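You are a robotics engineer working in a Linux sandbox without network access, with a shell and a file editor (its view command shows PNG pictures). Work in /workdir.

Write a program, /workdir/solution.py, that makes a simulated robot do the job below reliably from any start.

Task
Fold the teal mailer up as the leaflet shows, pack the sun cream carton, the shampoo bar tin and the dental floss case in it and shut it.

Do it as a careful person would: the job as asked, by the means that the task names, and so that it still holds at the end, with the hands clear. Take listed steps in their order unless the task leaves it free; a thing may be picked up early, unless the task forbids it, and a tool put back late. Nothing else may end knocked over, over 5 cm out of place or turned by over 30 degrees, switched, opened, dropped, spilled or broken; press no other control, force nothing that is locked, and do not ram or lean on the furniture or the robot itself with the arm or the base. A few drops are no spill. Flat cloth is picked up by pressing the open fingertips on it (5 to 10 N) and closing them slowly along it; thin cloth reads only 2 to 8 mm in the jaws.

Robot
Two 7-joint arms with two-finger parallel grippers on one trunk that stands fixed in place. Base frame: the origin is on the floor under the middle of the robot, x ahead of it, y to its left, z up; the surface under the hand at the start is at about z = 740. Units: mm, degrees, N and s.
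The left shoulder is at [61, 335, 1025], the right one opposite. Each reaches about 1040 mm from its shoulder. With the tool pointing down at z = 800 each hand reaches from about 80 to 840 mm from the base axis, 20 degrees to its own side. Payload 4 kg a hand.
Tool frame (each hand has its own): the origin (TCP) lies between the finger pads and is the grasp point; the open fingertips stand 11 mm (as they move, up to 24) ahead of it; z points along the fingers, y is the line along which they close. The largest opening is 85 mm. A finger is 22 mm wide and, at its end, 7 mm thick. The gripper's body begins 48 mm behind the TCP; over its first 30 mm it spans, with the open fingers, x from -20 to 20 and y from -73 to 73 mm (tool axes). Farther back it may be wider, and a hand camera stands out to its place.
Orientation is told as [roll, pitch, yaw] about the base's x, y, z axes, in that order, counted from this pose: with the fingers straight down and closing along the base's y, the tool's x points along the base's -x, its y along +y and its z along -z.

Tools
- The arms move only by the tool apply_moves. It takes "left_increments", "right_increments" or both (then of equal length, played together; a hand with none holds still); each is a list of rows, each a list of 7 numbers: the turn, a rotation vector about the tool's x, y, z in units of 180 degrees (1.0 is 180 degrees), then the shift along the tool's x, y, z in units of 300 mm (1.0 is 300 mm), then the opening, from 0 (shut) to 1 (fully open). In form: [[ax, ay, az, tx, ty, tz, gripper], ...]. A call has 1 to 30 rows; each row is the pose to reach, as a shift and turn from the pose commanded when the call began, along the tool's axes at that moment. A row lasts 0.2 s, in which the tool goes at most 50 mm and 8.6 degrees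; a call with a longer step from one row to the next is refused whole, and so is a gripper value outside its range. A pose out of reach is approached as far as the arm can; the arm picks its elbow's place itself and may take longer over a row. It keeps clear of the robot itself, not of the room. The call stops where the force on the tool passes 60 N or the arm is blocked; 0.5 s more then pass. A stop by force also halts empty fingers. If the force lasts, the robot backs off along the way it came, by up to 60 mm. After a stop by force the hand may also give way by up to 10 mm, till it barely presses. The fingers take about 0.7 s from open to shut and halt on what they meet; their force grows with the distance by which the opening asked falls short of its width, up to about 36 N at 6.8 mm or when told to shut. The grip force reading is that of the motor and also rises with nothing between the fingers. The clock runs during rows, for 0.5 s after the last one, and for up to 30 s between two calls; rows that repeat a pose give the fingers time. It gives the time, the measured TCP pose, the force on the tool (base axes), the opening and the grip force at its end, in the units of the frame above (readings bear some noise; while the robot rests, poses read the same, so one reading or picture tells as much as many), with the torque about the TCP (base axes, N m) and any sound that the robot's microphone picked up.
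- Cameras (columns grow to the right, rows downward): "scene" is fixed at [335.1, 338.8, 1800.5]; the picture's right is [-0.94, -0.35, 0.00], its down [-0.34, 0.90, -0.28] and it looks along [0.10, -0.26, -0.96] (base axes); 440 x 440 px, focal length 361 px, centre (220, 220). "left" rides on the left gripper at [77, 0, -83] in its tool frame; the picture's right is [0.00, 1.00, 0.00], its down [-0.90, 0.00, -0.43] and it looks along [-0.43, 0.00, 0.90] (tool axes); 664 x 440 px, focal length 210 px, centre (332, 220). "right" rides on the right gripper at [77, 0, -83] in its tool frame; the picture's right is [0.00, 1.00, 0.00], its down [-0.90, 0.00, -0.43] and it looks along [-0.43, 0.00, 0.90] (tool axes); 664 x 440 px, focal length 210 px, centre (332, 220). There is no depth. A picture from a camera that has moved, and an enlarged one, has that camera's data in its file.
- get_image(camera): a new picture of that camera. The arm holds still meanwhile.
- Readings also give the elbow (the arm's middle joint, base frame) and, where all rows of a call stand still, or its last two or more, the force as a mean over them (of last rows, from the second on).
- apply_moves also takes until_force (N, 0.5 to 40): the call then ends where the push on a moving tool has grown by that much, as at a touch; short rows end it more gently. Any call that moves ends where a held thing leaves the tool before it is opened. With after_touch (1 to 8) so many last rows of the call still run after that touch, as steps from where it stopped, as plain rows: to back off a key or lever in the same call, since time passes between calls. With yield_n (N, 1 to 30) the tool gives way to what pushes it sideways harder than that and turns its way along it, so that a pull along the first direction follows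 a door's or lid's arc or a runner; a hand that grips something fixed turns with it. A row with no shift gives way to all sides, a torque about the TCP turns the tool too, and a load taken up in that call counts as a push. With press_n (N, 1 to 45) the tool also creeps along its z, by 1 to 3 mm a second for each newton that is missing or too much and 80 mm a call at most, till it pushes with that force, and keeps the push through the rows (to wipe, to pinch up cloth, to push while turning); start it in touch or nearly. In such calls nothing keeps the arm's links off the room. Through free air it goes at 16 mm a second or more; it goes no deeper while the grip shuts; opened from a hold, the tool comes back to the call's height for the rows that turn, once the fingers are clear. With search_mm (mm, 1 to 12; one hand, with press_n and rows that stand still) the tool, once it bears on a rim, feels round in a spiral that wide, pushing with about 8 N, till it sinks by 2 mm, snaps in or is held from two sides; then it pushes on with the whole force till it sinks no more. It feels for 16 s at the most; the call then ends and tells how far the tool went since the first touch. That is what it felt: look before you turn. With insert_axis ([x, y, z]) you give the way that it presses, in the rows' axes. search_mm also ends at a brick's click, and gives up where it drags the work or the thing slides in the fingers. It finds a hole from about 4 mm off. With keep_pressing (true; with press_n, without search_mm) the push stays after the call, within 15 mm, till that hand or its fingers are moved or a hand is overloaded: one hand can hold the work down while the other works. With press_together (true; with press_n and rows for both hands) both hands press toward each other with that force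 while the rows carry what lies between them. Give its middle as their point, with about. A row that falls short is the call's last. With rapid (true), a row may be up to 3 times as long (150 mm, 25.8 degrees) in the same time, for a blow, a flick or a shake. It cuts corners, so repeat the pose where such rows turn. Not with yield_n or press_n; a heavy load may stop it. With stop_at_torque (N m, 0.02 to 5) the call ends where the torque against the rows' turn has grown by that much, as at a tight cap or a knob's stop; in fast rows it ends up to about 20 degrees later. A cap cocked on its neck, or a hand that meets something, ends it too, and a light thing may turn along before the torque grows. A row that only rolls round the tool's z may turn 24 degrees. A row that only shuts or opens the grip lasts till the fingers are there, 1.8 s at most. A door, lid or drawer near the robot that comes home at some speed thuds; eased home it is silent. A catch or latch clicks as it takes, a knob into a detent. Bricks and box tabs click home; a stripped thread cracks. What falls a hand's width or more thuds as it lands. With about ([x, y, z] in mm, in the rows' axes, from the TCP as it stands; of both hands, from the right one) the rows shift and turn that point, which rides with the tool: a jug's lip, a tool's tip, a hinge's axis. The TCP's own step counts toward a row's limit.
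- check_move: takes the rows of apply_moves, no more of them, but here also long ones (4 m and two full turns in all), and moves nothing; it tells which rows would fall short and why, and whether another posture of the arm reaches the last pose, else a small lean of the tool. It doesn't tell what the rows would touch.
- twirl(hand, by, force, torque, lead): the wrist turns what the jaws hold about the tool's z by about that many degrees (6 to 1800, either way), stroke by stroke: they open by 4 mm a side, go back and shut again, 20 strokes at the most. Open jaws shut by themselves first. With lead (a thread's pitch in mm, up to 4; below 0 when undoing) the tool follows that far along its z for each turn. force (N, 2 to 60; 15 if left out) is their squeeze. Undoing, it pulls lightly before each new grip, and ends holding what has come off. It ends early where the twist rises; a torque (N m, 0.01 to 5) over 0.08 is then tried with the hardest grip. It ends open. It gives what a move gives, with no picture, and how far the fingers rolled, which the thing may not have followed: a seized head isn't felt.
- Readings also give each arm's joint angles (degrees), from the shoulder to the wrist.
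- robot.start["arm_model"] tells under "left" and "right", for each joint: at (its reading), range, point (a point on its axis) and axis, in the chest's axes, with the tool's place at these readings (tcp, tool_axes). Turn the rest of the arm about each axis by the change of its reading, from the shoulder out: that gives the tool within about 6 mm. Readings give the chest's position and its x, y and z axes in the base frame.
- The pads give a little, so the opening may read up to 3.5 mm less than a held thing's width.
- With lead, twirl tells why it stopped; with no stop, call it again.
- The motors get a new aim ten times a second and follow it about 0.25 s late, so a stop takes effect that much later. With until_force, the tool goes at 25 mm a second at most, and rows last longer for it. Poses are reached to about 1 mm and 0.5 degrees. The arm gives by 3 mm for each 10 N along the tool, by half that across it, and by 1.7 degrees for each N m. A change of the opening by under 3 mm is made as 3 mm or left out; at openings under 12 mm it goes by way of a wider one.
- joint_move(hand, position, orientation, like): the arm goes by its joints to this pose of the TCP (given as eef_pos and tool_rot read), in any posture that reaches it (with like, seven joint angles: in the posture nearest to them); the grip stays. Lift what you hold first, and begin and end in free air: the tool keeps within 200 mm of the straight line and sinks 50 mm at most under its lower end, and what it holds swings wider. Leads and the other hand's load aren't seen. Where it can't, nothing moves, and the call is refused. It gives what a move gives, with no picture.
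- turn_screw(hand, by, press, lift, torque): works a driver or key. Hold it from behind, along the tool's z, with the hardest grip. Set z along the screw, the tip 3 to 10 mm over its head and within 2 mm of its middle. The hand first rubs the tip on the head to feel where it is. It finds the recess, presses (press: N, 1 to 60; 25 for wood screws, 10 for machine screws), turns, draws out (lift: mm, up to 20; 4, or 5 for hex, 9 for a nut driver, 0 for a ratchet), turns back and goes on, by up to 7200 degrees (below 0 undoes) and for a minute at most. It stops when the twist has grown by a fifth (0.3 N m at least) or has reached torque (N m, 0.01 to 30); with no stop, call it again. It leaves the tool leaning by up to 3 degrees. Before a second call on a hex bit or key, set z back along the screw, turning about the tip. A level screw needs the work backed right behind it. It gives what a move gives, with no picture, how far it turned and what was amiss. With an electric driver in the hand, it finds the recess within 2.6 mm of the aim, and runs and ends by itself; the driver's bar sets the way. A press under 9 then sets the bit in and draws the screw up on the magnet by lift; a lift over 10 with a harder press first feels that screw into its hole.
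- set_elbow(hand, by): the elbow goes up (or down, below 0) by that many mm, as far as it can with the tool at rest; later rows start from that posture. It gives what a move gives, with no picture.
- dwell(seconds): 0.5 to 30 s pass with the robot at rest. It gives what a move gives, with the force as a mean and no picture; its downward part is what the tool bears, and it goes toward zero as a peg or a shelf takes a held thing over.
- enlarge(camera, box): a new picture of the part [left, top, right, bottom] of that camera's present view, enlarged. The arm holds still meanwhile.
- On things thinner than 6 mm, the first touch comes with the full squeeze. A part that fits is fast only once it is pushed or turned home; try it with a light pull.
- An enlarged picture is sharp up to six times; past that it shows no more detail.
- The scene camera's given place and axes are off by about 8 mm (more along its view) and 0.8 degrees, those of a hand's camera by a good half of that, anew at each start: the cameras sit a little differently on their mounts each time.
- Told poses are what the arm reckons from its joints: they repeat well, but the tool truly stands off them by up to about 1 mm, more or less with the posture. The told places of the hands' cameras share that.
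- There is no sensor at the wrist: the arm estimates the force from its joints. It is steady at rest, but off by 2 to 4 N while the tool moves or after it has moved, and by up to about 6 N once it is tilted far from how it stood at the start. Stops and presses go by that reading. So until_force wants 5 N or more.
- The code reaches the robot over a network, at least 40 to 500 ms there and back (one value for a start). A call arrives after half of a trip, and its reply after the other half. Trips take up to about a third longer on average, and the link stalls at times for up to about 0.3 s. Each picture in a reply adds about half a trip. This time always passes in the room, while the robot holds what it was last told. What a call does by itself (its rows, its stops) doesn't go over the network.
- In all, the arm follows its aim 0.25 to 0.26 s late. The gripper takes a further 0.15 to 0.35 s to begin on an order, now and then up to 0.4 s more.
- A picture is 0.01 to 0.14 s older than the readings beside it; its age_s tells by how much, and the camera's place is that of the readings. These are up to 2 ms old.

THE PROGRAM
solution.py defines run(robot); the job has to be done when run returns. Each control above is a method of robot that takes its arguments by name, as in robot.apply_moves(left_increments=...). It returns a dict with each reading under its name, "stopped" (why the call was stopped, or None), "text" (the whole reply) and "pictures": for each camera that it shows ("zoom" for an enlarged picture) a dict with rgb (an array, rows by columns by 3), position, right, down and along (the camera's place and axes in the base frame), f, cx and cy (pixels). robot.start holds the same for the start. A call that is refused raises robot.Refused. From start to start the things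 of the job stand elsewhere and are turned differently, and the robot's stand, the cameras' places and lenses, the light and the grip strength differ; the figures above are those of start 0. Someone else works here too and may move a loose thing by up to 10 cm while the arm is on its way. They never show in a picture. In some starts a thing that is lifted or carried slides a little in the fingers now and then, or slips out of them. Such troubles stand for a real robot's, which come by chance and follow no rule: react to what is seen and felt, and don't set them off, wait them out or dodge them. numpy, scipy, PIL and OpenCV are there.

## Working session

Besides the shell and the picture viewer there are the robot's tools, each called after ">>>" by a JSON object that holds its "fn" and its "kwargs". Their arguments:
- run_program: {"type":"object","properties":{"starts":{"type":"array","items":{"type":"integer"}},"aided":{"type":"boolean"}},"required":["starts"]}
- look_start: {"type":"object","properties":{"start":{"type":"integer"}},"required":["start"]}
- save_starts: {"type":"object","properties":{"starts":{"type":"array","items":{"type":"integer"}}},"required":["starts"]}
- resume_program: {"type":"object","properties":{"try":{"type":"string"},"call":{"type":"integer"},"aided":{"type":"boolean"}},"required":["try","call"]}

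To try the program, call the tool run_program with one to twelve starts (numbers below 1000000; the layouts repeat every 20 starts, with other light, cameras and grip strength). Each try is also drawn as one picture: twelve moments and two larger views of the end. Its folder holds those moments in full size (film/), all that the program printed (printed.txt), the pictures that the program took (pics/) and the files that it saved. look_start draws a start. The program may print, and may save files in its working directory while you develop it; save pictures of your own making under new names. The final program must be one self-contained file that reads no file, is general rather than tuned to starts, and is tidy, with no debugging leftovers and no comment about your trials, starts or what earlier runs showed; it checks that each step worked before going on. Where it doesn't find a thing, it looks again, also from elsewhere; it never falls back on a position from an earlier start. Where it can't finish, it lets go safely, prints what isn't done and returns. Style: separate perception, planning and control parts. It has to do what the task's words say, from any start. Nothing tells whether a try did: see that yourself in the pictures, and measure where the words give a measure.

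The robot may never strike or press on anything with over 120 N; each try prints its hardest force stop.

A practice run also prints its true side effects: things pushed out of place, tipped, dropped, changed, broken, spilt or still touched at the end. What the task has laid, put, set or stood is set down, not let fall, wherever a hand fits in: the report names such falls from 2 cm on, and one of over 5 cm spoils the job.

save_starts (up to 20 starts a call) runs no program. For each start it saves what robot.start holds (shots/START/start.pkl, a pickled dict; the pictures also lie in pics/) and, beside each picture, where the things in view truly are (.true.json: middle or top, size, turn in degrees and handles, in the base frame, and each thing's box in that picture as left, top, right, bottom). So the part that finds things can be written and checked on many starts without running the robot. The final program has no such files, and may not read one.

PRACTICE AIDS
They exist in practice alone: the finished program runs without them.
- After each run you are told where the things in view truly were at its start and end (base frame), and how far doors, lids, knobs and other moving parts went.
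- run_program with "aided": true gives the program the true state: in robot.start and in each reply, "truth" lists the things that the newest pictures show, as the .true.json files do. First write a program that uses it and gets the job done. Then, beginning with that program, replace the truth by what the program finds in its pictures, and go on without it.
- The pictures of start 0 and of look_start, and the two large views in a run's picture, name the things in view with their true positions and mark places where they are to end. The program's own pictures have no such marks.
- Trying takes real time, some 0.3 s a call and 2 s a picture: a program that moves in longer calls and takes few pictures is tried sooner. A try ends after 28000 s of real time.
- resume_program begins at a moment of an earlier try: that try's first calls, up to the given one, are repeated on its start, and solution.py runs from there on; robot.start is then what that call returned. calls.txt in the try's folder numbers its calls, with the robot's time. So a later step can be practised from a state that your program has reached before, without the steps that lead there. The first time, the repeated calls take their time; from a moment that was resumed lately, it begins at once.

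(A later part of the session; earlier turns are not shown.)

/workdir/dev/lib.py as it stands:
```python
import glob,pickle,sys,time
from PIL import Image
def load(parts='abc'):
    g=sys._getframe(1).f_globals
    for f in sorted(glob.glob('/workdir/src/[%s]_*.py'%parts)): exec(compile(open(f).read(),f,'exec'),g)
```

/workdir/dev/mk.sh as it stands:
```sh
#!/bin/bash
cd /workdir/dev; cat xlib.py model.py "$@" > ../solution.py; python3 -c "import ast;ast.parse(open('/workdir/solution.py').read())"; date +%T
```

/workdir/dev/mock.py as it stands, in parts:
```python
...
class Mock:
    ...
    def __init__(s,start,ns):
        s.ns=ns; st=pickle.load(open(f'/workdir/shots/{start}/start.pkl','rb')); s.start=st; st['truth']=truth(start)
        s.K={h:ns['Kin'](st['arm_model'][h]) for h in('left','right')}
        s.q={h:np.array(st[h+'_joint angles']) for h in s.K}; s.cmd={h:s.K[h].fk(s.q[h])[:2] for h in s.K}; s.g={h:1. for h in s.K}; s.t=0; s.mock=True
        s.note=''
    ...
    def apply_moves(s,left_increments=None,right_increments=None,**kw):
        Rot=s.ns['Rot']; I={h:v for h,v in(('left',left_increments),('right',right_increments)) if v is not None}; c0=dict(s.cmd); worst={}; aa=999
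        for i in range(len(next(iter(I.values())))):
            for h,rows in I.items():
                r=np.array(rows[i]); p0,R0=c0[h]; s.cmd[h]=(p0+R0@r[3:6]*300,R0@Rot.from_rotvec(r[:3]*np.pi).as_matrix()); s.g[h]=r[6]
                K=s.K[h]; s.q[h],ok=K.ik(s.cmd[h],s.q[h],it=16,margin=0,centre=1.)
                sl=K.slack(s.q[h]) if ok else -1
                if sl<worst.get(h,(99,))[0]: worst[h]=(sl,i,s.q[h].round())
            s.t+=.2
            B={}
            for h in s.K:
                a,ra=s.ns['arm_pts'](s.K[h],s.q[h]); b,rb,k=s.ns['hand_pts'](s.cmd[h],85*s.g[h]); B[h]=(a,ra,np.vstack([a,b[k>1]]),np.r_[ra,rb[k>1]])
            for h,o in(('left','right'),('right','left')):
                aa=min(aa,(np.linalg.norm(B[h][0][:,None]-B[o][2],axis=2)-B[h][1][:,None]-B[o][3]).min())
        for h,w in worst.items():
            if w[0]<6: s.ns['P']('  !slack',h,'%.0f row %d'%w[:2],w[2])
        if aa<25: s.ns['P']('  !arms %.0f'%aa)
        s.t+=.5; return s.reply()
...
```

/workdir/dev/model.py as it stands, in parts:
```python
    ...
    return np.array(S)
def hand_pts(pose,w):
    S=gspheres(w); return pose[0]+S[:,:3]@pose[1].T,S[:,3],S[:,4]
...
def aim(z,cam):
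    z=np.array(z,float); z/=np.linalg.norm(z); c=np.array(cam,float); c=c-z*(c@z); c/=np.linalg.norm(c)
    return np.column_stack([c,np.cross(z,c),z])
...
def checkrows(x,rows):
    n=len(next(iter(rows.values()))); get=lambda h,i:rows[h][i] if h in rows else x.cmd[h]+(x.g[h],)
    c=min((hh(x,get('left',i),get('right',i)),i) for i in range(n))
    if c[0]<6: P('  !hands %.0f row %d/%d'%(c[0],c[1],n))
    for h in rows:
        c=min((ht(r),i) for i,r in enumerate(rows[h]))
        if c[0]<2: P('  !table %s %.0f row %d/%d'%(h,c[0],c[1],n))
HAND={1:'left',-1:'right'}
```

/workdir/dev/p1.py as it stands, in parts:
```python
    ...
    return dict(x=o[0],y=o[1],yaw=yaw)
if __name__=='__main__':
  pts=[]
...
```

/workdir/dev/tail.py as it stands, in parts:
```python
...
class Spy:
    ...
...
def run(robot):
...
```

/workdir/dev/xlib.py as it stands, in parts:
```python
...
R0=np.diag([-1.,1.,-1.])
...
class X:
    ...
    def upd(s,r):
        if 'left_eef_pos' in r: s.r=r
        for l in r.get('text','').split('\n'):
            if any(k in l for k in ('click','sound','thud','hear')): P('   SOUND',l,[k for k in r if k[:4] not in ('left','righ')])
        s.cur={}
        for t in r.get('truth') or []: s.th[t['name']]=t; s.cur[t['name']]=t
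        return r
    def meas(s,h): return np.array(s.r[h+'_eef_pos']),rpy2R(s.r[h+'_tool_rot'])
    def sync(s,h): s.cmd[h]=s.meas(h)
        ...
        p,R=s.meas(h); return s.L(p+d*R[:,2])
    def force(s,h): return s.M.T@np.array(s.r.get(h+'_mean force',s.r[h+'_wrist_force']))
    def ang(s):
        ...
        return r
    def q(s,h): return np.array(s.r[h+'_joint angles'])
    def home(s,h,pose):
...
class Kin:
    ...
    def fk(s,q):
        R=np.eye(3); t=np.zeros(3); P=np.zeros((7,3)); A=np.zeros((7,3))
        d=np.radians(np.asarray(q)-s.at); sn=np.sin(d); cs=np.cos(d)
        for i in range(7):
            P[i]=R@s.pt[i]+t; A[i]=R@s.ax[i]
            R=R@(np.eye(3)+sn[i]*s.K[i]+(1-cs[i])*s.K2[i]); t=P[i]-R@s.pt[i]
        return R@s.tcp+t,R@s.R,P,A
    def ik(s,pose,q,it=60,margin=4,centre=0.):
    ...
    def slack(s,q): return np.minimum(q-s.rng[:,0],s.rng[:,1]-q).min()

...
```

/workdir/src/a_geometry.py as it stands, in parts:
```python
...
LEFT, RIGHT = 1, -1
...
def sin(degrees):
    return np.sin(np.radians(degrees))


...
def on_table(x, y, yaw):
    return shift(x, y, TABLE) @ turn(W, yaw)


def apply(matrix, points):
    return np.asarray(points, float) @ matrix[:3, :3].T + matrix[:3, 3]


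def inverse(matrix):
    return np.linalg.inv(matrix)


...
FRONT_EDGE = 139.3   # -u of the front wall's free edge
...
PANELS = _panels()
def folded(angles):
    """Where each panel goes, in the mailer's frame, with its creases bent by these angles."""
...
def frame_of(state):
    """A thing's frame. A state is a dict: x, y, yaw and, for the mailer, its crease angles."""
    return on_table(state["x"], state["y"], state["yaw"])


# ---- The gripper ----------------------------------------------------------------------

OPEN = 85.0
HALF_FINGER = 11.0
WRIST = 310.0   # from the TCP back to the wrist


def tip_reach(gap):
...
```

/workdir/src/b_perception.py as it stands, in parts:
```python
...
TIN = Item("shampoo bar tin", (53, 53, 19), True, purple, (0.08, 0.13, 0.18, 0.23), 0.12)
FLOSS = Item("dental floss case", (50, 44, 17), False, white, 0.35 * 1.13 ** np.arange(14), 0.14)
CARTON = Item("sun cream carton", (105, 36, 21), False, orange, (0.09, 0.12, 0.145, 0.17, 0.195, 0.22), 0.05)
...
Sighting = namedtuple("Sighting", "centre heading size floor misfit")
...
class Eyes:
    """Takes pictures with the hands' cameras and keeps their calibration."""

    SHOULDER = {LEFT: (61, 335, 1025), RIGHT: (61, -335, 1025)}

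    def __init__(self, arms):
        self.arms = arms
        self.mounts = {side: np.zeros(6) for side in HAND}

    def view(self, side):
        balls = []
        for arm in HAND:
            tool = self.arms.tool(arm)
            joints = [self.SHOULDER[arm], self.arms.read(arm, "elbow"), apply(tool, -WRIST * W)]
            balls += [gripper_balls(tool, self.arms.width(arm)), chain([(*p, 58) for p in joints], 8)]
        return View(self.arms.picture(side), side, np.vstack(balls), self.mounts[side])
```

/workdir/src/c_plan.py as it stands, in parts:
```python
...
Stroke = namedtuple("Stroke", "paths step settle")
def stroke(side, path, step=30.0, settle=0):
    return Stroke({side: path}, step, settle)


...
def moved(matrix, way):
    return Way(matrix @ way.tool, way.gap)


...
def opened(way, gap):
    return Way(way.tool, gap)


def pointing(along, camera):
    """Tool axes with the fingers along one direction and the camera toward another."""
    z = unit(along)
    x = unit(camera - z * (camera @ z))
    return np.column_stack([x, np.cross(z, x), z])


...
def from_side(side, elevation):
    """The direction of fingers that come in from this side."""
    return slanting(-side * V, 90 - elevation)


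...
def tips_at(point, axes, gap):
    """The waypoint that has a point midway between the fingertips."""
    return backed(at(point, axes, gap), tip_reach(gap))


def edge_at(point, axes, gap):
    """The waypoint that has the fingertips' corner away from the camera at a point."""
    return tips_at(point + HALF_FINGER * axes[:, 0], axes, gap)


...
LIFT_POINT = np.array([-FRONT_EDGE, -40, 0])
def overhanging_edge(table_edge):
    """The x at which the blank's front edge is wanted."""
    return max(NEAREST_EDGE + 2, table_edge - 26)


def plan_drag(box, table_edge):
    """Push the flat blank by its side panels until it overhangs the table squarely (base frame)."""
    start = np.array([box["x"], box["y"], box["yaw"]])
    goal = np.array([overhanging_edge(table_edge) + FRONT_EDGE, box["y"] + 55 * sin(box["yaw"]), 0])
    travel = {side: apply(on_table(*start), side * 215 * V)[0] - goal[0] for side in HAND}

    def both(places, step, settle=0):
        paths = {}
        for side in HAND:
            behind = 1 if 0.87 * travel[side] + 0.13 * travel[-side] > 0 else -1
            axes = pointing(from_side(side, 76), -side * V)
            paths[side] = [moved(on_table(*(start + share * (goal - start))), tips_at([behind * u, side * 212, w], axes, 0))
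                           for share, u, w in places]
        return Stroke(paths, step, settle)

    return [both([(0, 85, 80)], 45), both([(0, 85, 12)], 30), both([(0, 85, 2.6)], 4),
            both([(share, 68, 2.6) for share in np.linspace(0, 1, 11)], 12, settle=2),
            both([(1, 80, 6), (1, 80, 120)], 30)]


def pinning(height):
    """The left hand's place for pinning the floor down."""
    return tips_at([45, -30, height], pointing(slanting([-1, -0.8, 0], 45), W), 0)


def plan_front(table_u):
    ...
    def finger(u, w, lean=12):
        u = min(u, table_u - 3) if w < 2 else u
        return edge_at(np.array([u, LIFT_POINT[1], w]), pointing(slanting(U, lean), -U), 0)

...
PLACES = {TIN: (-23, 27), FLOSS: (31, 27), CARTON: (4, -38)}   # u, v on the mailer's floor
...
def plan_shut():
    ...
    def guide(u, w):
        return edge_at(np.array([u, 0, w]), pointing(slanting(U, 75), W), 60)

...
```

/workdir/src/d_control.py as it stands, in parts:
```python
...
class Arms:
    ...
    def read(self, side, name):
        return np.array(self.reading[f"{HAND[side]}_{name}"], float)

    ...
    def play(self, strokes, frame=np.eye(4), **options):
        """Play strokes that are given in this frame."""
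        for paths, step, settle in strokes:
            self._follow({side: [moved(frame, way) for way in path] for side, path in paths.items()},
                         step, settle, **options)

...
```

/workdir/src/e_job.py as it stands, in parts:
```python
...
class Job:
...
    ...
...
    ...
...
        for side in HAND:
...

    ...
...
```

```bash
    def grip(self, side, width):
        """Shut the fingers on something this wide; tells whether they have it."""
        self.play([stroke(side, [opened(self.aim[side], 0)], settle=2)])
        if width - 4 < self.width(side) < width + 4 and self.width(side) > 1.5:
            self.loaded.add(side)
        return side in self.loaded

    def let_go(self, side, gap):
        self.loaded.discard(side)
        self.play([stroke(side, [opened(self.aim[side], gap)], settle=2)])

    def press_down(self, side, newtons):
        """Press straight down, and keep pressing until this hand is moved."""
        down = self.aim[side].tool[:3, :3].T @ -W
        self._send([{side: self.aim[side]}] * 6, press_n=newtons, keep_pressing=True, insert_axis=down.tolist())
        self.resync(side)
E
cat > e_job.py <<'E'


# ======================================================================================
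# The job
# ======================================================================================

class Job:
    """The steps in the leaflet's order. Each one looks at what it did and tells whether it worked."""

    TRIES = 3
    WELL_SEEN = 0.5   # the support that a fit of the mailer needs

    def __init__(self, robot):
        self.robot = robot
        self.arms = Arms(robot)
        self.eyes = Eyes(self.arms)
        self.box = {}          # the mailer's state, as last seen
        self.holder = None     # the hand that holds its front wall
        self.table_edge = None
        self.items = {}        # the last sighting of each thing

    def steps(self):
        return [("find the mailer", self.survey),
                ("fold up the front wall", self.fold_front),
                ("fold up the back wall", self.fold_back),
                ("fold in the left ears", lambda: self.fold_ears(LEFT)),
                ("fold in the right ears", lambda: self.fold_ears(RIGHT)),
                ("lock the right wall", self.lock_right_wall),
                ("lock the left wall", self.lock_left_wall),
                *[("pack the " + item.name, lambda item=item: self.pack(item)) for item in PLACES],
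                ("fold the tuck flap", self.fold_tuck),
                ("fold in the right wing", lambda: self.fold_wing(RIGHT)),
                ("fold in the left wing", lambda: self.fold_wing(LEFT)),
                ("shut the lid", self.shut)]

    def run(self):
        steps = self.steps()
        while steps and self.attempt(*steps[0]):
            steps.pop(0)
        if steps:
            self.back_off()
            print("Not done:", ", ".join(name for name, _ in steps))
        else:
            print("The mailer is folded, packed and shut.")

    def attempt(self, name, step):
        for again in range(self.TRIES):
            try:
                if again and self.box:
                    self.back_off()
                    self.look()
                if step():
                    return True
                print(f"Could not {name}: it does not look right")
            except (Mishap, self.robot.Refused) as trouble:
                print(f"Could not {name}: {trouble}")
        return False

    # ---- Looking ----------------------------------------------------------------------

    def go_home(self):
        for side in HAND:
            self.arms.jump(side, HOME[side], HOME_POSTURE[side])

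    def survey(self):
        """Find the flat mailer and the table's edge, and calibrate the cameras on the mailer."""
        self.go_home()
        views = []
        for side in HAND:
            for way in [*SURVEY[side], HOME[side]]:
                self.arms.go(side, way)
                views.append(self.eyes.view(side))
        box, self.eyes.mounts = calibrate(find_mailer({}, views)[0], views)
        self.table_edge = find_table_edge(views, box["y"])
        if support(box, views) > 0.75 and self.table_edge:
            self.box = box
        return bool(self.box)

    def park(self, box=None):
        """Take the hands that hold nothing aside."""
        ways = {side: beside(side, box or self.box) for side in HAND if side != self.holder}
        for side, way in ways.items():
            if not np.allclose(way.tool, self.arms.aim[side].tool, atol=[0.1, 0.1, 0.1, 25]):
                self.arms.go(side, way)
                self.arms.resync(side)
            if self.arms.twisted(side):
                self.arms.jump(side, way, HOME_POSTURE[side])

    def look(self, expected=None):
        """Update the mailer's state, given the angles that some creases are now expected to have."""
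        expected = expected or {}
        self.park()
        views = [self.eyes.view(side) for side in HAND if side != self.holder]
        box, share = fit_mailer({**self.box, **expected}, views, expected)
        if share < self.WELL_SEEN:
            box, share = find_mailer({**self.box, **expected}, views, expected)
        if share < self.WELL_SEEN:
            raise Mishap("the mailer is not where or as it should be")
        self.box = box
        return box

    # ---- Handling the mailer ----------------------------------------------------------

    def play(self, strokes):
        self.arms.play(strokes, frame_of(self.box))

    def grasp(self):
        """The holding hand's waypoint in the mailer's frame."""
        return moved(inverse(frame_of(self.box)), self.arms.aim[self.holder])

    def hold(self, side):
        if self.holder == side:
            return
        if self.holder:
            self.release()
            self.look()
        self.play([stroke(side, [backed(front_grasp(side), 90), front_grasp(side)], 45)])
        if not self.arms.grip(side, CARD):
            raise Mishap("the fingers missed the front wall")
        self.holder, self.box["front"] = side, 90

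    def release(self):
        side, self.holder = self.holder, None
        self.arms.let_go(side, 42)
        self.arms.go(side, backed(self.arms.aim[side], 90))

    def carry(self, side, x, y, yaw=0.0):
        """Slide the mailer to a place, and keep hold of it."""
        self.hold(side)
        grasp, goal = self.grasp(), {"x": x, "y": y, "yaw": yaw}
        self.park(goal)
        shares = np.linspace(0, 1, 2 + int(abs(yaw - self.box["yaw"]) / 15))[1:]
        frames = [frame_of({name: self.box[name] + share * (goal[name] - self.box[name]) for name in goal})
                  for share in shares]
        self.arms.play([stroke(side, [moved(frame, grasp) for frame in frames], 20, settle=1)])
        self.box.update(goal)
        self.look()

    def back_off(self):
        """Open the hands a little and draw them back and up."""
        self.holder = None
        self.arms.loaded.clear()
        for side in HAND:
            self.arms.resync(side)
            if self.arms.aim[side].tool[2, 3] < TABLE + 220:
                try:
                    self.arms.let_go(side, min(OPEN, self.arms.width(side) + 15))
                    self.arms.go(side, backed(self.arms.aim[side], 70))
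                    self.arms.go(side, raised(self.arms.aim[side], max(0, TABLE + 220 - self.arms.aim[side].tool[2, 3])))
                except (Mishap, self.robot.Refused) as trouble:
                    print(f"The {HAND[side]} hand is not clear: {trouble}")

    # ---- Folding ----------------------------------------------------------------------

    def overhangs(self):
        x, wanted = apply(frame_of(self.box), LIFT_POINT)[0], overhanging_edge(self.table_edge)
        return x > NEAREST_EDGE and abs(x - wanted) < (self.table_edge - wanted) / 3 and abs(self.box["yaw"]) < 4

    def fold_front(self):
        self.look()
        for _ in range(4):
            if not self.overhangs():
                self.arms.play(plan_drag(self.box, self.table_edge))
                self.box.update(x=overhanging_edge(self.table_edge) + FRONT_EDGE, y=self.box["y"] + 55 * sin(self.box["yaw"]), yaw=0)
                self.look()
        overhang = self.table_edge - apply(frame_of(self.box), LIFT_POINT)[0]
        if not 6 < overhang < 45:
            raise Mishap("the blank does not overhang the table")
        ready, fold, leave = plan_front(overhang - FRONT_EDGE)
        self.play(ready)
        self.arms.press_down(LEFT, 32)
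        self.play(fold)
        self.arms.wait(5)
        self.play(leave)
        return self.look({"front": 80})["front"] > 65

    def fold_back(self):
        self.carry(RIGHT, max(375, self.table_edge + 145), 260, 12)
        take, fold, leave = plan_back(self.grasp(), self.box)
        self.play(take)
        if not self.arms.grip(LEFT, CARD):
            raise Mishap("the fingers missed the wing")
        self.play(fold)
        self.arms.wait(5)
        self.arms.loaded.discard(LEFT)
        self.play(leave)
        return self.look({"back": 68, "lid": -20})["back"] > 55

    def fold_ears(self, side):
        if side == LEFT:
            self.hold(RIGHT)
        else:
            self.carry(RIGHT, 440, 300)
            self.hold(LEFT)
        for end in (1, -1):
            self.play(plan_ear(side, end))
        ears = [flap("back ear", side), flap("front ear", side)]
        box = self.look(dict.fromkeys(ears, 85))
        return all(box[ear] > 55 for ear in ears)

    def seat_wall(self, side, clicks_before):
        self.play(plan_seat(side))
        box = self.look({flap("outer wall", side): 90, flap("wall top", side): 87, flap("inner wall", side): 93, "back": 88})
        return self.arms.clicks > clicks_before and box[flap("outer wall", side)] > 80

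    def lock_right_wall(self):
        clicks = self.arms.clicks
        self.hold(LEFT)
        self.play(plan_raise_flat_wall(RIGHT, self.grasp()) + plan_lower_wall(RIGHT))
        self.box["right outer wall"] = 40
        self.hold(RIGHT)
        press, let_go = plan_steady_ears(LEFT)
        self.play(press)
        self.release()
        self.play(plan_raise_creased_wall(RIGHT) + plan_roll(RIGHT) + let_go)
        self.arms.go(LEFT, beside(LEFT, self.box))
        return self.seat_wall(RIGHT, clicks)

    def lock_left_wall(self):
        clicks = self.arms.clicks
        self.carry(RIGHT, 440, 240)
        self.play(plan_raise_flat_wall(LEFT, self.grasp()) + plan_roll(LEFT))
        if not self.seat_wall(LEFT, clicks):
            return False
        self.carry(RIGHT, 420, 200)
        self.release()
        self.look()
        return True

    def fold_tuck(self):
        self.park()
        self.hold(LEFT)
        take, fold = plan_tuck(RIGHT)
        self.play(take)
        if not self.arms.grip(RIGHT, CARD):
            raise Mishap("the fingers missed the tuck flap")
        self.arms.loaded.discard(RIGHT)
        self.play(fold)
        return self.look({"tuck": 57})["tuck"] > 40

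    def fold_wing(self, side):
        self.hold(-side)
        self.play(plan_wing(side))
        return self.look({flap("wing", side): 88})[flap("wing", side)] > 75

    def shut(self):
        self.carry(RIGHT, 450, 140, 90)
        self.release()
        self.look()
        shut, leave = plan_shut()
        self.play(shut)
        self.arms.wait(5)
        self.play(leave)
        return self.look({"lid": 90, "tuck": 90, "left wing": 90, "right wing": 90})["lid"] > 84

    # ---- Packing ----------------------------------------------------------------------

    def sight_items(self):
        """Note every thing that the right hand sees on the table, and tell which these are."""
        view, found = self.eyes.view(RIGHT), set()
        for item in PLACES:
            for seen in sight_item(item, view):
                if seen.misfit < 0.38 and self.table_edge < seen.centre[0] < 800 and abs(seen.centre[1]) < 600:
                    self.items[item] = seen
                    found.add(item)
                    break
        return found

    def find(self, item):
        for way in ITEM_LOOKOUTS:
            self.arms.go(RIGHT, way)
            if item in self.sight_items():
                return
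        raise Mishap("it is nowhere to be seen")

    def obstacles(self, item):
        return np.vstack([MAILER.border_points(MAILER.places(self.box))]
                         + [outline_points(seen) for other, seen in self.items.items() if other != item])

    def pick(self, item):
        """Take a thing; tells its width in the fingers."""
        self.find(item)
        for _ in range(4):
            before = self.items[item]
            self.arms.go(RIGHT, above(before, choose_grasp(item, before, self.obstacles(item))[0]))
            if item not in self.sight_items():
                self.find(item)
            elif np.linalg.norm(self.items[item].centre - before.centre) < 15:
                break
        seen = self.items[item]
        camera, width = choose_grasp(item, seen, self.obstacles(item))
        way = item_grasp(seen.centre, TABLE + seen.floor, camera, width, 20)
        self.arms.play([stroke(RIGHT, [raised(way, 90), raised(way, seen.size[2] + 8)], 40)])
        self.arms.play([stroke(RIGHT, [way], 8)], until_force=12)
        if not self.arms.grip(RIGHT, width):
            raise Mishap("the fingers missed it")
        self.arms.play([stroke(RIGHT, [opened(raised(way, 105), 0)], 25)])
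        return width

    def pack(self, item):
        bring, leave = plan_place(item, self.pick(item))
        self.play(bring)
        self.arms.loaded.discard(RIGHT)
        self.play(leave)
        self.play([stroke(RIGHT, [at([0, -110, 230], pointing(-W, V), OPEN)], 45)])
        if item not in self.sight_items():
            return False
        u, v, _ = apply(inverse(frame_of(self.box)), [*self.items[item].centre, TABLE])
        return abs(u) < 50 and abs(v) < 80


def run(robot):
    Job(robot).run()
E
cd /workdir/dev && cat > tail.py <<'E'


# ---------------- dev tail
import pickle, sys, time
SH={'teal mailer back wall':'back','teal mailer front wall':'front','teal mailer lid':'lid','teal mailer tuck flap':'tuck'}
for _s in ('left','right'):
    for _n in ('back ear','front ear','outer wall','wall top','inner wall'): SH['teal mailer %s %s'%(_s,_n)]=_s+' '+_n
    SH['teal mailer %s lid wing'%_s]=_s+' wing'
def short(n): return n[0].upper() if ' ' not in n else n[0]+{'back ear':'BE','front ear':'FE','outer wall':'O','wall top':'W','inner wall':'I','wing':'G'}[n.split(' ',1)[1]]
def P(*a):
    with open('log.txt','a') as f: print(*a,file=f)
def I(v): return '['+' '.join('%d'%round(x) for x in v)+']'
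class Spy:
    def __init__(s,r): s.r=r; s.start=r.start; s.Refused=r.Refused; s.T={}; s.n=0; s.note(r.start)
    def note(s,r):
        for t in r.get('truth') or []: s.T[t['name']]=t
    def __getattr__(s,n):
        def f(**k):
            r=getattr(s.r,n)(**k); s.n+=1; s.note(r); return r
        return f
    def state(s):
        m=s.T.get('teal mailer')
        if not m: return None
        return dict(x=m['centre'][0],y=m['centre'][1],yaw=wrap(m['yaw']+90),tilt=m['tilt'],**{SH[n]:t['now'] for n,t in s.T.items() if n in SH})
RESUME=None
def run(robot):
    spy=Spy(robot); job=Job(spy); arms=job.arms; last={}; rec=[]; cur=[]; states={}
    def caller():
        f=sys._getframe(2); names=[]
        while f:
            n=f.f_code.co_name
            if isinstance(f.f_locals.get('self'),Job) and n not in('play','run','attempt','<lambda>'): names.append(n)
            f=f.f_back
        return names[0] if names else ''
    send=arms._send
    def _send(rows,**o):
        st=send(rows,**o); F=inverse(frame_of(job.box)) if job.box else np.eye(4); out=[]
        for s in rows[0]:
            e=np.linalg.norm(difference(rows[-1][s].tool,arms.tool(s))[0]); q=arms.read(s,'joint angles')
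            out.append('%s%s F%s w%.0f%s%s'%(HAND[s][0].upper(),I(apply(F@arms.tool(s),tip_reach(min(85,arms.width(s)))*W)),I(F[:3,:3]@arms.read(s,'wrist_force')),arms.width(s),' e%.0f'%e if e>4 else '',' q'+I(q) if (np.array([175,126,175,145,175,117,175])-np.abs(q)).min()<3 or arms.twisted(s) else ''))
        t=spy.state()
        if t and job.box:
            t['pos']=I([*apply(F,[t['x'],t['y'],TABLE])[:2],wrap(t['yaw']-job.box['yaw']),t['tilt']])
            for k,v in t.items():
                if k in PANELS and abs(v-last.get(k,0))>=2: out.append('%s=%.0f'%(short(k),v)); last[k]=v
            if t['pos']!=last.get('pos'): out.append(t['pos']); last['pos']=t['pos']
        P('%d %s'%(spy.n,caller()),*out,arms.reading.get('heard') or '',(st or '')[:75]); return st
    arms._send=_send
    view=job.eyes.view
    def _view(s):
        pic=arms.picture; got=[]
        arms.picture=lambda s:(got.append(pic(s)),got[0])[1]
        v=view(s); arms.picture=pic
        cur.append(dict(side=s,pic=dict(got[0]),free=np.packbits(v.free),mount=job.eyes.mounts[s],truth=dict(spy.T),n=spy.n)); return v
    job.eyes.view=_view
    def spied(fn):
        def f(state,views,doubtful=(),*a,**k):
            t0=time.process_time(); b,sh=fn(state,views,doubtful,*a,**k); t=spy.state()
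            if sys._getframe(1).f_code.co_name=='find_mailer': return b,sh
            rec.append(dict(tag=caller(),guess=state,doubtful=list(doubtful),views=cur[-len(views):],truth=t,holder=job.holder,fit=b,aim=[arms.aim[s].tool for s in HAND]))
            if t and 'x' in b:
                F=inverse(frame_of(t)); e=apply(F,[b['x'],b['y'],TABLE])
                P('%d LOOK %s %d: s%.2f err[%.1f %.1f %.1f]'%(spy.n,fn.__name__[:4],len(views),sh,e[0],e[1],wrap(b['yaw']-t['yaw'])),*['%s=%.0f/%.0f'%(short(k),b.get(k,0),t[k]) for k in PANELS if k in t and (k in doubtful or abs(b.get(k,0)-t[k])>5)],'%.1fs'%(time.process_time()-t0))
            else: P('%d LOOK %s %d: s%.2f'%(spy.n,fn.__name__[:4],len(views),sh),I([b.get(k,0) for k in('x','y','yaw')]),*['%s=%.0f'%(short(k),b.get(k,0)) for k in doubtful])
            return b,sh
        return f
    g=globals(); keep={k:g[k] for k in('fit_mailer','find_mailer')}
    for k in keep: g[k]=spied(keep[k])
    sight=job.sight_items
    def _sight(*a,**k):
        r=sight(*a,**k); rec.append(dict(tag='items',views=cur[-1:]))
        P('%d SEE'%spy.n,*['%s m%.2f %s h%.0f f%d'%(i.name[:5],job.items[i].misfit,I(job.items[i].centre-(spy.T[i.name]['centre'][:2] if i.name in spy.T else 0)),job.items[i].heading,job.items[i].floor) for i in r]); return r
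    job.sight_items=_sight
    att=job.attempt
    def _att(name,step):
        if STOP and name.startswith(STOP): raise SystemExit
        states[name]=(spy.n,pickle.dumps(dict(job={k:v for k,v in vars(job).items() if k in('box','holder','table_edge')},mounts=job.eyes.mounts,aim={s:tuple(w) for s,w in arms.aim.items()},loaded=arms.loaded),0))
        pickle.dump(states,open('states.pkl','wb'))
        P('==',name,'call',spy.n,'t=%.0f'%arms.reading['t'],'edge',job.table_edge and round(job.table_edge)); return att(name,step)
    job.attempt=_att
    if RESUME:
        name,spy.n,d=RESUME; d=pickle.loads(d); vars(job).update(d['job']); job.eyes.mounts=d['mounts']; arms.aim={s:Way(*w) for s,w in d['aim'].items()}; arms.loaded=d['loaded']
        all_=job.steps(); job.steps=lambda:all_[[n for n,_ in all_].index(name):]
    pr=print
    g['print']=lambda *a,**k:(pr(*a,**k) if k else (pr(*a),P('!!',*a)))
    try: job.run()
    except SystemExit: pass
    finally:
        g.update(keep); del g['print']
        P('== end t=%.0f'%arms.reading['t'],spy.state() and ' '.join('%s=%.0f'%(short(k),v) for k,v in spy.state().items() if k in PANELS))
        if REC: pickle.dump(rec,open('rec.pkl','wb'))
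STOP=None; REC=True
E
cat > mk.py <<'E'
import sys,glob,pickle,ast,time
# mk.py [final] [stop=NAME] [from=RUN:NAME] [norec] [extra.py]
src=''.join(open(f).read() for f in sorted(glob.glob('/workdir/src/[a-e]_*.py')))
if 'final' not in sys.argv:
    src+=open('/workdir/dev/tail.py').read()
    for a in sys.argv[1:]:
        if a.startswith('stop='): src+='STOP=%r\n'%a[5:]
        if a=='norec': src+='REC=False\n'
        if a.endswith('.py'): src+=open('/workdir/dev/'+a).read()
        if a.startswith('from='):
            r,n=a[5:].split(':'); d=glob.glob('/workdir/runs/%s*'%r)[0]; S=pickle.load(open(d+'/states.pkl','rb')); k=[k for k in S if n in k][0]
            src+='RESUME=%r\n'%((k,)+S[k],); print('resume',d.split('/')[-1],S[k][0])
ast.parse(src); open('/workdir/solution.py','w').write(src); print(time.strftime('%T'),src.count('\n'),'lines')
E
python3 mk.py
```

```text
07:00:42 1478 lines
```

```bash
cd /workdir/dev && cat > mock2.py <<'E'
import sys,json
from lib import *
ns={}; exec(open('xlib.py').read()+open('model.py').read(),ns); Kin=ns['Kin']
load('abcde')
EDGES=[222,250,255,222,315,250,207,235,285,290,270,300,300,240,270,262,262,285,295,210]
def truth(s):
    d={}
    for f in glob.glob(f'/workdir/shots/{s%20}/pics/*.true.json'):
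        for t in json.load(open(f))['things']: d[t['name']]=t
    return d
class Mock:
    class Refused(Exception): pass
    def __init__(s,start):
        st=pickle.load(open(f'/workdir/shots/{start}/start.pkl','rb')); s.start=st
        s.K={h:Kin(st['arm_model'][h]) for h in('left','right')}
        s.q={h:np.array(st[h+'_joint angles']) for h in s.K}; s.cmd={h:s.K[h].fk(s.q[h])[:2] for h in s.K}; s.g={h:1. for h in s.K}; s.t=0; s.n=0
    def reply(s):
        r={'t':s.t,'stopped':None,'text':'','heard':'click'}
        for h in s.K:
            p,R,_,_=s.K[h].fk(s.q[h]); r.update({h+'_eef_pos':p,h+'_tool_rot':ns['R2rpy'](R),h+'_wrist_force':[0,0,0],h+'_width':s.g[h]*85,h+'_joint angles':s.q[h]})
        return r
    def apply_moves(s,left_increments=None,right_increments=None,**kw):
        I={h:v for h,v in(('left',left_increments),('right',right_increments)) if v is not None}; c0=dict(s.cmd); worst={}; aa=hh=tb=999; bx=(999,); s.n+=1
        f=sys._getframe(1); names=[]
        while f:
            if isinstance(f.f_locals.get('self'),Job) and f.f_code.co_name not in('play','run','attempt','<lambda>'): names.append(f.f_code.co_name)
            f=f.f_back
        box=s.job.box; n=len(next(iter(I.values())))
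        if box: pl=folded(box); F=frame_of(box)
        for i in range(n):
            for h,rows in I.items():
                r=np.array(rows[i]); p0,R0=c0[h]; s.cmd[h]=(p0+R0@r[3:6]*300,R0@Rotation.from_rotvec(r[:3]*np.pi).as_matrix()); s.g[h]=r[6]
                K=s.K[h]; s.q[h],ok=K.ik(s.cmd[h],s.q[h],it=16,margin=0,centre=1.)
                sl=K.slack(s.q[h]) if ok else -1
                if sl<worst.get(h,(99,))[0]: worst[h]=(sl,i,s.q[h].round())
            s.t+=.2; B={}; H={}
            for h in s.K:
                a,ra=ns['arm_pts'](s.K[h],s.q[h]); b,rb,k=H[h]=ns['hand_pts'](s.cmd[h],85*s.g[h]); B[h]=(a,ra,np.vstack([a,b[k>1]]),np.r_[ra,rb[k>1]])
                if h in I:
                    m=k>0; tb=min(tb,(b[m,2]-rb[m]).min()-740)
                    step=np.linalg.norm(np.array(I[h][i][3:6])-(I[h][i-1][3:6] if i else 0))*300
                    if box and (step>31 or names[0]=='park') and HAND.get(s.job.holder)!=h:
                        for pn,T in pl.items(): bx=min(bx,((ns['pdist'](apply(inverse(F@T),b),PANELS[pn].outline)-rb-1.5).min(),pn,i,h))
            for h,o in(('left','right'),('right','left')): aa=min(aa,(np.linalg.norm(B[h][0][:,None]-B[o][2],axis=2)-B[h][1][:,None]-B[o][3]).min())
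            hh=min(hh,(np.linalg.norm(H['left'][0][:,None]-H['right'][0],axis=2)-H['left'][1][:,None]-H['right'][1]).min())
        out=['slack %s %.0f row %d %s'%((h,)+w) for h,w in worst.items() if w[0]<3]+['arms %.0f'%aa]*int(aa<20)+['hands %.0f'%hh]*int(hh<6)+['table %.0f'%tb]*int(tb<1)+(['box %.0f %s row %d %s'%bx] if bx[0]<8 else [])
        if out: print(s.n,'/'.join(names[::-1]),'(%d)'%n,' | '.join(out))
        s.t+=.5; return s.reply()
    def joint_move(s,hand,position,orientation,like=None):
        print('jump',hand) if s.n else 0
        s.cmd[hand]=(np.array(position),ns['rpy2R'](orientation)); s.q[hand],ok=s.K[hand].ik(s.cmd[hand],like); return s.reply()
    def dwell(s,seconds): return s.reply()
def setup(start):
    m=Mock(start); j=m.job=Job(m); T=truth(start); t=T['teal mailer']
    def survey(): j.go_home(); j.table_edge=EDGES[start%20]; j.box=dict(x=t['centre'][0],y=t['centre'][1],yaw=t['yaw']+90); return True
    def look(e=None,**k): j.park(); j.box.update(e or {}); return j.box
    def grip(side,w): j.arms.play([stroke(side,[opened(j.arms.aim[side],w)])]); j.arms.loaded.add(side); return True
    def sight():
        for it in PLACES:
            if it.name in T and it not in j.items: q=T[it.name]; j.items[it]=Sighting(np.array(q['centre'][:2]),q['yaw']+90*(it is FLOSS),it.size,6,0)
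            if it not in j.items: j.items[it]=Sighting(np.array([500.,-200+70*len(j.items)]),0,it.size,6,0)
        return set(PLACES)
    pack=j.pack
    def _pack(it):
        pack(it); j.items[it]=j.items[it]._replace(centre=apply(frame_of(j.box),[*PLACES[it],0])[:2],floor=3); return True
    j.survey,j.look,j.arms.grip,j.sight_items,j.pack=survey,look,grip,sight,_pack
    return m,j
if __name__=='__main__':
    only=[a for a in sys.argv[1:] if not a.isdigit()]
    for a in sys.argv[1:]:
        if a.isdigit():
            print('start',a); m,j=setup(int(a))
            if only: st=j.steps(); j.steps=lambda:st[:int(only[0][1:])]
            j.run(); print(m.n,'calls',round(m.t),'s')
E
time python3 mock2.py 0
```

```text
Traceback (most recent call last):
  File "/workdir/dev/mock2.py", line 4, in <module>
    load('abcde')
    ~~~~^^^^^^^^^
  File "/workdir/dev/lib.py", line 5, in load
    for f in sorted(glob.glob('/workdir/src/[%s]_*.py'%parts)): exec(compile(open(f).read(),f,'exec'),g)
                                                                ~~~~^^^^^^^^^^^^^^^^^^^^^^^^^^^^^^^^^^^^
  File "/workdir/src/c_plan.py", line 329, in <module>
    PLACES = {TIN: (-23, 27), FLOSS: (31, 27), CARTON: (4, -38)}   # u, v on the mailer's floor
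             ^^^^^^^^^^^^^^^^^^^^^^^^^^^^^^^^^^^^^^^^^^^^^^^^^^^
TypeError: unhashable type: 'numpy.ndarray'

real	0m0.697s
user	0m0.537s
sys	0m0.130s
```

```bash
cd /workdir/dev && sed -i 's/white, 0.35 \* 1.13 \*\* np.arange(14), 0.14)/white, tuple(0.35 * 1.13 ** np.arange(14)), 0.14)/' ../src/b_perception.py && time python3 mock2.py 0
```

```text
start 0
13 fold_front (12) table -17
72 lock_right_wall (9) box 8 left back ear row 8 left
202 shut/park (12) box -8 tuck row 1 left
The mailer is folded, packed and shut.
203 calls 356 s
real	0m5.782s
user	0m5.803s
sys	0m0.054s
```

```bash
cd /workdir/dev && (python3 mock2.py 1 2 3 4 5 6 7 8 9 > /tmp/a.txt & python3 mock2.py 10 11 12 13 14 15 16 17 18 19 > /tmp/b.txt; wait); cat /tmp/a.txt /tmp/b.txt | grep -v "table -17\|box 8 left back\|shut/park (12) box\|The mailer\|calls" | cut -c1-150; python3 mk.py
```

```text
start 1
start 2
start 3
92 lock_right_wall/seat_wall/park (13) slack right 0 row 12 [  -7.  102. -136.  108.  -87.  -87.  175.]
jump right
start 4
3 fold_front (3) slack left 0 row 2 [-54.  34. -29. 145.  22.   5.  68.]
4 fold_front (3) slack left 0 row 1 [-58.  37. -35. 145.  65.   7.  26.]
5 fold_front (24) slack left 2 row 0 [-63.  41. -42. 143.  74.  13.  16.]
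start 5
92 lock_right_wall/seat_wall/park (13) slack right 0 row 12 [  -6.  102. -137.  108.  -86.  -88.  175.]
jump right
start 6
3 fold_front (6) slack left -1 row 5 [-97.  36. -81. 138.  35.  39.  63.]
4 fold_front (4) slack left -1 row 0 [-92.  42. -78. 138.  38.  42.  60.] | table -1
6 fold_front (10) slack left -1 row 0 [-136.   56.  -98.  138.   58.   69.   71.] | table -54 | box 1 front row 4 left
7 fold_front (30) slack left -1 row 2 [ -3. 104. -86. 144. 118.  77. -46.] | table -51
8 fold_front (15) slack left -1 row 0 [-83.  74. -83. 144.  78.  59.  18.] | table 0
9 fold_front (5) slack left -1 row 0 [-84.  75. -86. 144.  75.  64.  37.]
jump left
start 7
start 8
start 9
start 10
start 11
start 12
4 fold_front (3) slack left -1 row 2 [-71.  71. -86. 145.  83.  58.  -4.]
5 fold_front (3) slack left -1 row 0 [-71.  73. -86. 145.  84.  59.  -5.]
6 fold_front (20) slack left 0 row 0 [-70.  75. -85. 145.  86.  61.  -5.]
jump left
start 13
3 fold_front (6) slack left -1 row 5 [-89.  47. -92. 140.  54.  45.  21.]
4 fold_front (4) slack left -1 row 0 [-90.  60. -98. 140.  64.  58.  12.] | table -2
5 fold_front (30) slack left -1 row 0 [-109.   67.  -94.  140.   76.   58.   18.] | table -29
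6 fold_front (14) slack left -1 row 0 [-120.   54.  -98.  140.   64.   58.   38.] | table -59
7 fold_front (30) slack left -1 row 0 [ -2. 121. -92. 140. 107.  86. -51.] | table -58
8 fold_front (25) slack left -1 row 0 [-117.  106.  -96.  140.   78.   86.   30.] | box 6 left front ear row 0 left
9 fold_front (9) slack left 2 row 0 [-60.  76. -95. 143.  76.  73.  17.]
jump left
start 14
3 fold_front (6) slack left -1 row 5 [-95.  43. -93. 142.  51.  43.  26.]
4 fold_front (4) slack left -1 row 0 [-96.  48. -93. 142.  62.  45.  16.] | table -2
5 fold_front (30) slack left -1 row 0 [-116.   54.  -80.  142.   70.   41.   32.] | table -28
6 fold_front (11) slack left -1 row 0 [-133.   31.  -84.  142.   48.   40.   70.] | table -54
7 fold_front (30) slack left -1 row 0 [  7.  98. -77. 142. 124.  68. -73.] | table -52
8 fold_front (19) slack left -1 row 0 [-94.  83. -83. 142.  80.  63.  12.] | table -4 | box 3 left front ear row 0 left
9 fold_front (6) slack left 1 row 0 [-76.  76. -88. 144.  79.  67.  30.] | table -3
jump left
start 15
start 16
start 17
start 18
start 19
07:02:30 1478 lines
```

```bash
cd /workdir/dev && python3 - <<'E'
p='/workdir/src/c_plan.py'; s=open(p).read()
s=s.replace("""            axes = pointing(from_side(side, 76), -side * V)
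            paths[side] = [moved(on_table(*(start + share * (goal - start))), tips_at([behind * u, side * 212, w], axes, 0))
                           for share, u, w in places]""","""            axes = pointing(from_side(side, 76 if behind > 0 else 42), -side * V)
            paths[side] = [moved(on_table(*(start + share * (goal - start))), edge_at([behind * u, side * 220, w], axes, 0))
                           for share, u, w in places]""")
s=s.replace("""    return [both([(0, 85, 80)], 45), both([(0, 85, 12)], 30), both([(0, 85, 2.6)], 4),
            both([(share, 68, 2.6) for share in np.linspace(0, 1, 11)], 12, settle=2),
            both([(1, 80, 6), (1, 80, 120)], 30)]""","""    return [both([(0, 85, 80)], 45), both([(0, 85, 10)], 30), both([(0, 85, 0)], 4),
            both([(share, 68, 0) for share in np.linspace(0, 1, 11)], 12, settle=2),
            both([(1, 80, 4), (1, 80, 120)], 30)]""")
s=s.replace("return tips_at(point + HALF_FINGER * axes[:, 0], axes, gap)","return tips_at(HALF_FINGER * axes[:, 0] + point, axes, gap)")
s=s.replace("edge_at(np.array([u, LIFT_POINT[1], w]),","edge_at([u, LIFT_POINT[1], w],").replace("edge_at(np.array([u, 0, w]),","edge_at([u, 0, w],")
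open(p,'w').write(s)
E
python3 mock2.py s2 4 6 9 11 12 13 14 18 0 3 | grep -v "table -17\|The mailer\|calls" | cut -c1-150; python3 mk.py
```

```text
start 4
start 6
start 9
start 11
start 12
start 13
start 14
3 fold_front (6) slack left 2 row 5 [-109.   47.  -45.  143.   -9.   34.  137.]
4 fold_front (3) slack left 2 row 0 [-106.   51.  -42.  143.   -7.   29.  137.]
5 fold_front (3) slack left 2 row 0 [-103.   61.  -36.  143.   -0.   20.  136.]
start 18
start 0
3 fold_front (6) slack right -1 row 3 [-48.  58. -82. 140.  84.  13. -14.]
4 fold_front (5) slack right -1 row 0 [-41.  82. -84. 140.  94.  34. -20.] | table -10
5 fold_front (19) slack right -1 row 0 [-63. 123. -60. 140. 115.  39.  15.] | table -6
6 fold_front (24) slack right -1 row 0 [  19.   45.  -81.  140.   96.   62. -103.] | table -57
7 fold_front (7) slack right -1 row 0 [-60. 126. -80. 143. 106.  63.  21.] | table -34
9 fold_front/park (4) slack right 2 row 0 [-49.  72. -96. 143.  79.  31.  -7.]
jump right
start 3
3 fold_front (6) slack right -1 row 2 [-26.  37. -67. 136.  34.  -4.  16.]
4 fold_front (7) slack right -1 row 0 [-10.  26. -79. 136. -81. -24.  84.] | table -85
5 fold_front (28) slack right -1 row 0 [  88.   93.  -14.  145.  -33. -117.  -14.] | table -81
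6 fold_front (27) slack right -1 row 0 [  30.  107.  -88.  145.  -36. -117.   81.]
7 fold_front (6) slack right -1 row 0 [-58. 122. -89. 145. -79. -65. 175.]
9 fold_front/park (4) slack right -1 row 0 [-47.  57. -86. 145. -98. -13. 175.]
jump right
07:03:05 1478 lines
```

```bash
cd /workdir/dev && python3 - <<'E'
p='/workdir/src/c_plan.py'; s=open(p).read()
a=s.index("def plan_drag"); b=s.index("def pinning")
s=s[:a]+'''def dragged(box, table_edge):
    """The blank's state once it overhangs the table squarely."""
    return {**box, "x": overhanging_edge(table_edge) + FRONT_EDGE, "y": box["y"] + 55 * sin(box["yaw"]), "yaw": 0.0}


def plan_drag(box, goal):
    """Push the flat blank along by the edges of its side panels (base frame)."""
    travel = {side: apply(frame_of(box), side * 215 * V)[0] - goal["x"] for side in HAND}

    def finger(side, elevation, share, u, w):
        behind = 1 if 0.87 * travel[side] + 0.13 * travel[-side] > 0 else -1
        way = edge_at([behind * u, side * 220, w], pointing(from_side(side, elevation), -side * V), 0)
        return moved(frame_between(box, goal, share), way)

    def wrist_room(side, elevation):
        return min(280, np.linalg.norm(apply(finger(side, elevation, 0, 85, 0).tool, -WRIST * W) - SHOULDER[side]))

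    elevations = {side: max((76, 38), key=lambda elevation: wrist_room(side, elevation)) for side in HAND}

    def both(keys, step, settle=0):
        return Stroke({side: [finger(side, elevations[side], *key) for key in keys] for side in HAND}, step, settle)

    return [both([(0, 85, 80)], 45), both([(0, 85, 10)], 30), both([(0, 85, 0)], 4),
            both([(share, 68, 0) for share in np.linspace(0, 1, 11)], 12, settle=2),
            both([(1, 80, 4), (1, 80, 120)], 30)]


'''+s[b:]
open(p,'w').write(s)
p='/workdir/src/a_geometry.py'; s=open(p).read()
s=s.replace('''    return on_table(state["x"], state["y"], state["yaw"])
''','''    return on_table(state["x"], state["y"], state["yaw"])


def frame_between(start, end, share):
    return on_table(*(start[name] + share * (end[name] - start[name]) for name in ("x", "y", "yaw")))
''').replace("WRIST = 310.0   # from the TCP back to the wrist\n","WRIST = 310.0   # from the TCP back to the wrist\nSHOULDER = {LEFT: (61, 335, 1025), RIGHT: (61, -335, 1025)}\n").replace("# ---- The gripper ------------","# ---- The robot --------------")
open(p,'w').write(s)
p='/workdir/src/b_perception.py'; s=open(p).read()
s=s.replace("    SHOULDER = {LEFT: (61, 335, 1025), RIGHT: (61, -335, 1025)}\n\n","").replace("self.SHOULDER","SHOULDER")
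open(p,'w').write(s)
p='/workdir/src/e_job.py'; s=open(p).read()
s=s.replace('''                self.arms.play(plan_drag(self.box, self.table_edge))
                self.box.update(x=overhanging_edge(self.table_edge) + FRONT_EDGE, y=self.box["y"] + 55 * sin(self.box["yaw"]), yaw=0)
''','''                goal = dragged(self.box, self.table_edge)
                self.arms.play(plan_drag(self.box, goal))
                self.box = goal
''').replace('''        frames = [frame_of({name: self.box[name] + share * (goal[name] - self.box[name]) for name in goal})
                  for share in shares]
        self.arms.play([stroke(side, [moved(frame, grasp) for frame in frames], 20, settle=1)])
''','''        path = [moved(frame_between(self.box, goal, share), grasp) for share in shares]
        self.arms.play([stroke(side, path, 20, settle=1)])
''')
open(p,'w').write(s)
E
python3 mock2.py s2 0 1 2 3 4 5 6 7 8 9 10 11 12 13 14 15 16 17 18 19 | grep -v "table -17\|The mailer\|calls" | cut -c1-150 | tr '\n' ';'; python3 mk.py
```

```text
start 0;start 1;start 2;start 3;start 4;start 5;start 6;start 7;start 8;start 9;start 10;start 11;start 12;start 13;start 14;start 15;start 16;start 17;start 18;start 19;07:03:41 1488 lines
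```

>>> {"fn": "run_program", "kwargs": {"starts": [2], "aided": true}}

```text
start 2: the program ran to its end; ended at 348 s after 189 calls; force stops 0; side effects: none; picture: runs/035_start2/film.png
truly, at the start (base frame, mm): teal mailer middle [430.0, 208.0, 741.0], turned -113.0 degrees; sun cream carton middle [575.0, -291.0, 756.0], turned 4.0 degrees; teal mailer inside top [434.0, 207.0, 743.0], turned -113.0 degrees; shampoo bar tin middle [561.0, -211.0, 755.0], turned -7.0 degrees; dental floss case middle [580.0, -125.0, 754.0], turned 7.0 degrees; toiletry board middle [573.0, -206.0, 745.0], turned 1.0 degrees; teal mailer back wall middle [525.0, 168.0, 741.0], turned to -0.0 degrees (shut 90.0, open 0.0); teal mailer right outer wall middle [374.0, 75.0, 741.0], turned to 0.0 degrees (shut 90.0, open 0.0); teal mailer right back ear middle [471.0, 44.0, 741.0], turned to 0.0 degrees (shut 90.0, open 0.0); teal mailer right wall top middle [358.0, 38.0, 741.0], turned to 0.0 degrees (shut 90.0, open 0.0); teal mailer front wall middle [335.0, 248.0, 741.0], turned to 0.0 degrees (shut 90.0, open 0.0); teal mailer right front ear middle [284.0, 123.0, 741.0], turned to -0.0 degrees (shut 90.0, open 0.0); teal mailer right inner wall middle [343.0, 2.0, 741.0], turned to 0.0 degrees (shut 90.0, open 0.0); teal mailer lid middle [618.0, 129.0, 741.0], turned to 0.0 degrees (shut 90.0, open 0.0); teal mailer right lid wing middle [571.0, 14.0, 741.0], turned to 0.0 degrees (shut 90.0, open 0.0); teal mailer left back ear middle [576.0, 293.0, 741.0], turned to 0.0 degrees (shut 90.0, open 0.0)
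truly, at the end (base frame, mm): teal mailer middle [419.0, 201.0, 741.0], turned -90.0 degrees; sun cream carton middle [575.0, -291.0, 756.0], turned 4.0 degrees; teal mailer inside top [423.0, 201.0, 743.0], turned -90.0 degrees; shampoo bar tin middle [397.0, 227.0, 752.0], turned 53.0 degrees; dental floss case middle [580.0, -125.0, 754.0], turned 7.0 degrees; teal mailer left lid wing middle [511.0, 325.0, 876.0], turned to 0.6 degrees (shut 90.0, open 0.0); teal mailer left wall top middle [419.0, 306.0, 814.0], turned to 94.1 degrees (shut 90.0, open 0.0); teal mailer left outer wall middle [419.0, 309.0, 778.0], turned to 89.6 degrees (shut 90.0, open 0.0); teal mailer left inner wall middle [419.0, 302.0, 778.0], turned to 85.4 degrees (shut 90.0, open 0.0); teal mailer tuck flap middle [546.0, 200.0, 966.0], turned to -0.0 degrees (shut 90.0, open 0.0); teal mailer lid middle [510.0, 200.0, 875.0], turned to -20.9 degrees (shut 90.0, open 0.0); teal mailer back wall middle [486.0, 201.0, 778.0], turned to 89.2 degrees (shut 90.0, open 0.0); teal mailer front wall middle [353.0, 201.0, 778.0], turned to 90.3 degrees (shut 90.0, open 0.0); toiletry board middle [573.0, -206.0, 745.0], turned 1.0 degrees; teal mailer right wall top middle [419.0, 96.0, 815.0], turned to 87.9 degrees (shut 90.0, open 0.0); teal mailer right lid wing middle [510.0, 76.0, 876.0], turned to 1.0 degrees (shut 90.0, open 0.0)
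truly, parts that move: teal mailer back wall turns from 90 (shut) to 0 (open) degrees: -0 at the start, -0 to 138.9 on the way, 89.2 at the end; teal mailer right outer wall turns from 90 (shut) to 0 (open) degrees: 0 at the start, -0.7 to 90.3 on the way, 89.6 at the end; teal mailer right back ear turns from 90 (shut) to 0 (open) degrees: 0 at the start, -0.8 to 158.6 on the way, 89.6 at the end; teal mailer right wall top turns from 90 (shut) to 0 (open) degrees: 0 at the start, 0 to 98.4 on the way, 87.9 at the end; teal mailer front wall turns from 90 (shut) to 0 (open) degrees: 0 at the start, 0 to 141.2 on the way, 90.3 at the end; teal mailer right front ear turns from 90 (shut) to 0 (open) degrees: -0 at the start, -12.7 to 159.7 on the way, 89.6 at the end; teal mailer right inner wall turns from 90 (shut) to 0 (open) degrees: 0 at the start, 0 to 110.3 on the way, 91.5 at the end; teal mailer lid turns from 90 (shut) to 0 (open) degrees: 0 at the start, -42.2 to 25.2 on the way, -20.9 at the end
Could not pack the shampoo bar tin: it does not look right
Could not pack the shampoo bar tin: it is nowhere to be seen
Could not pack the shampoo bar tin: it is nowhere to be seen
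Not done: pack the shampoo bar tin, pack the dental floss case, pack the sun cream carton, fold the tuck flap, fold in the right wing, fold in the left wing, shut the lid
```

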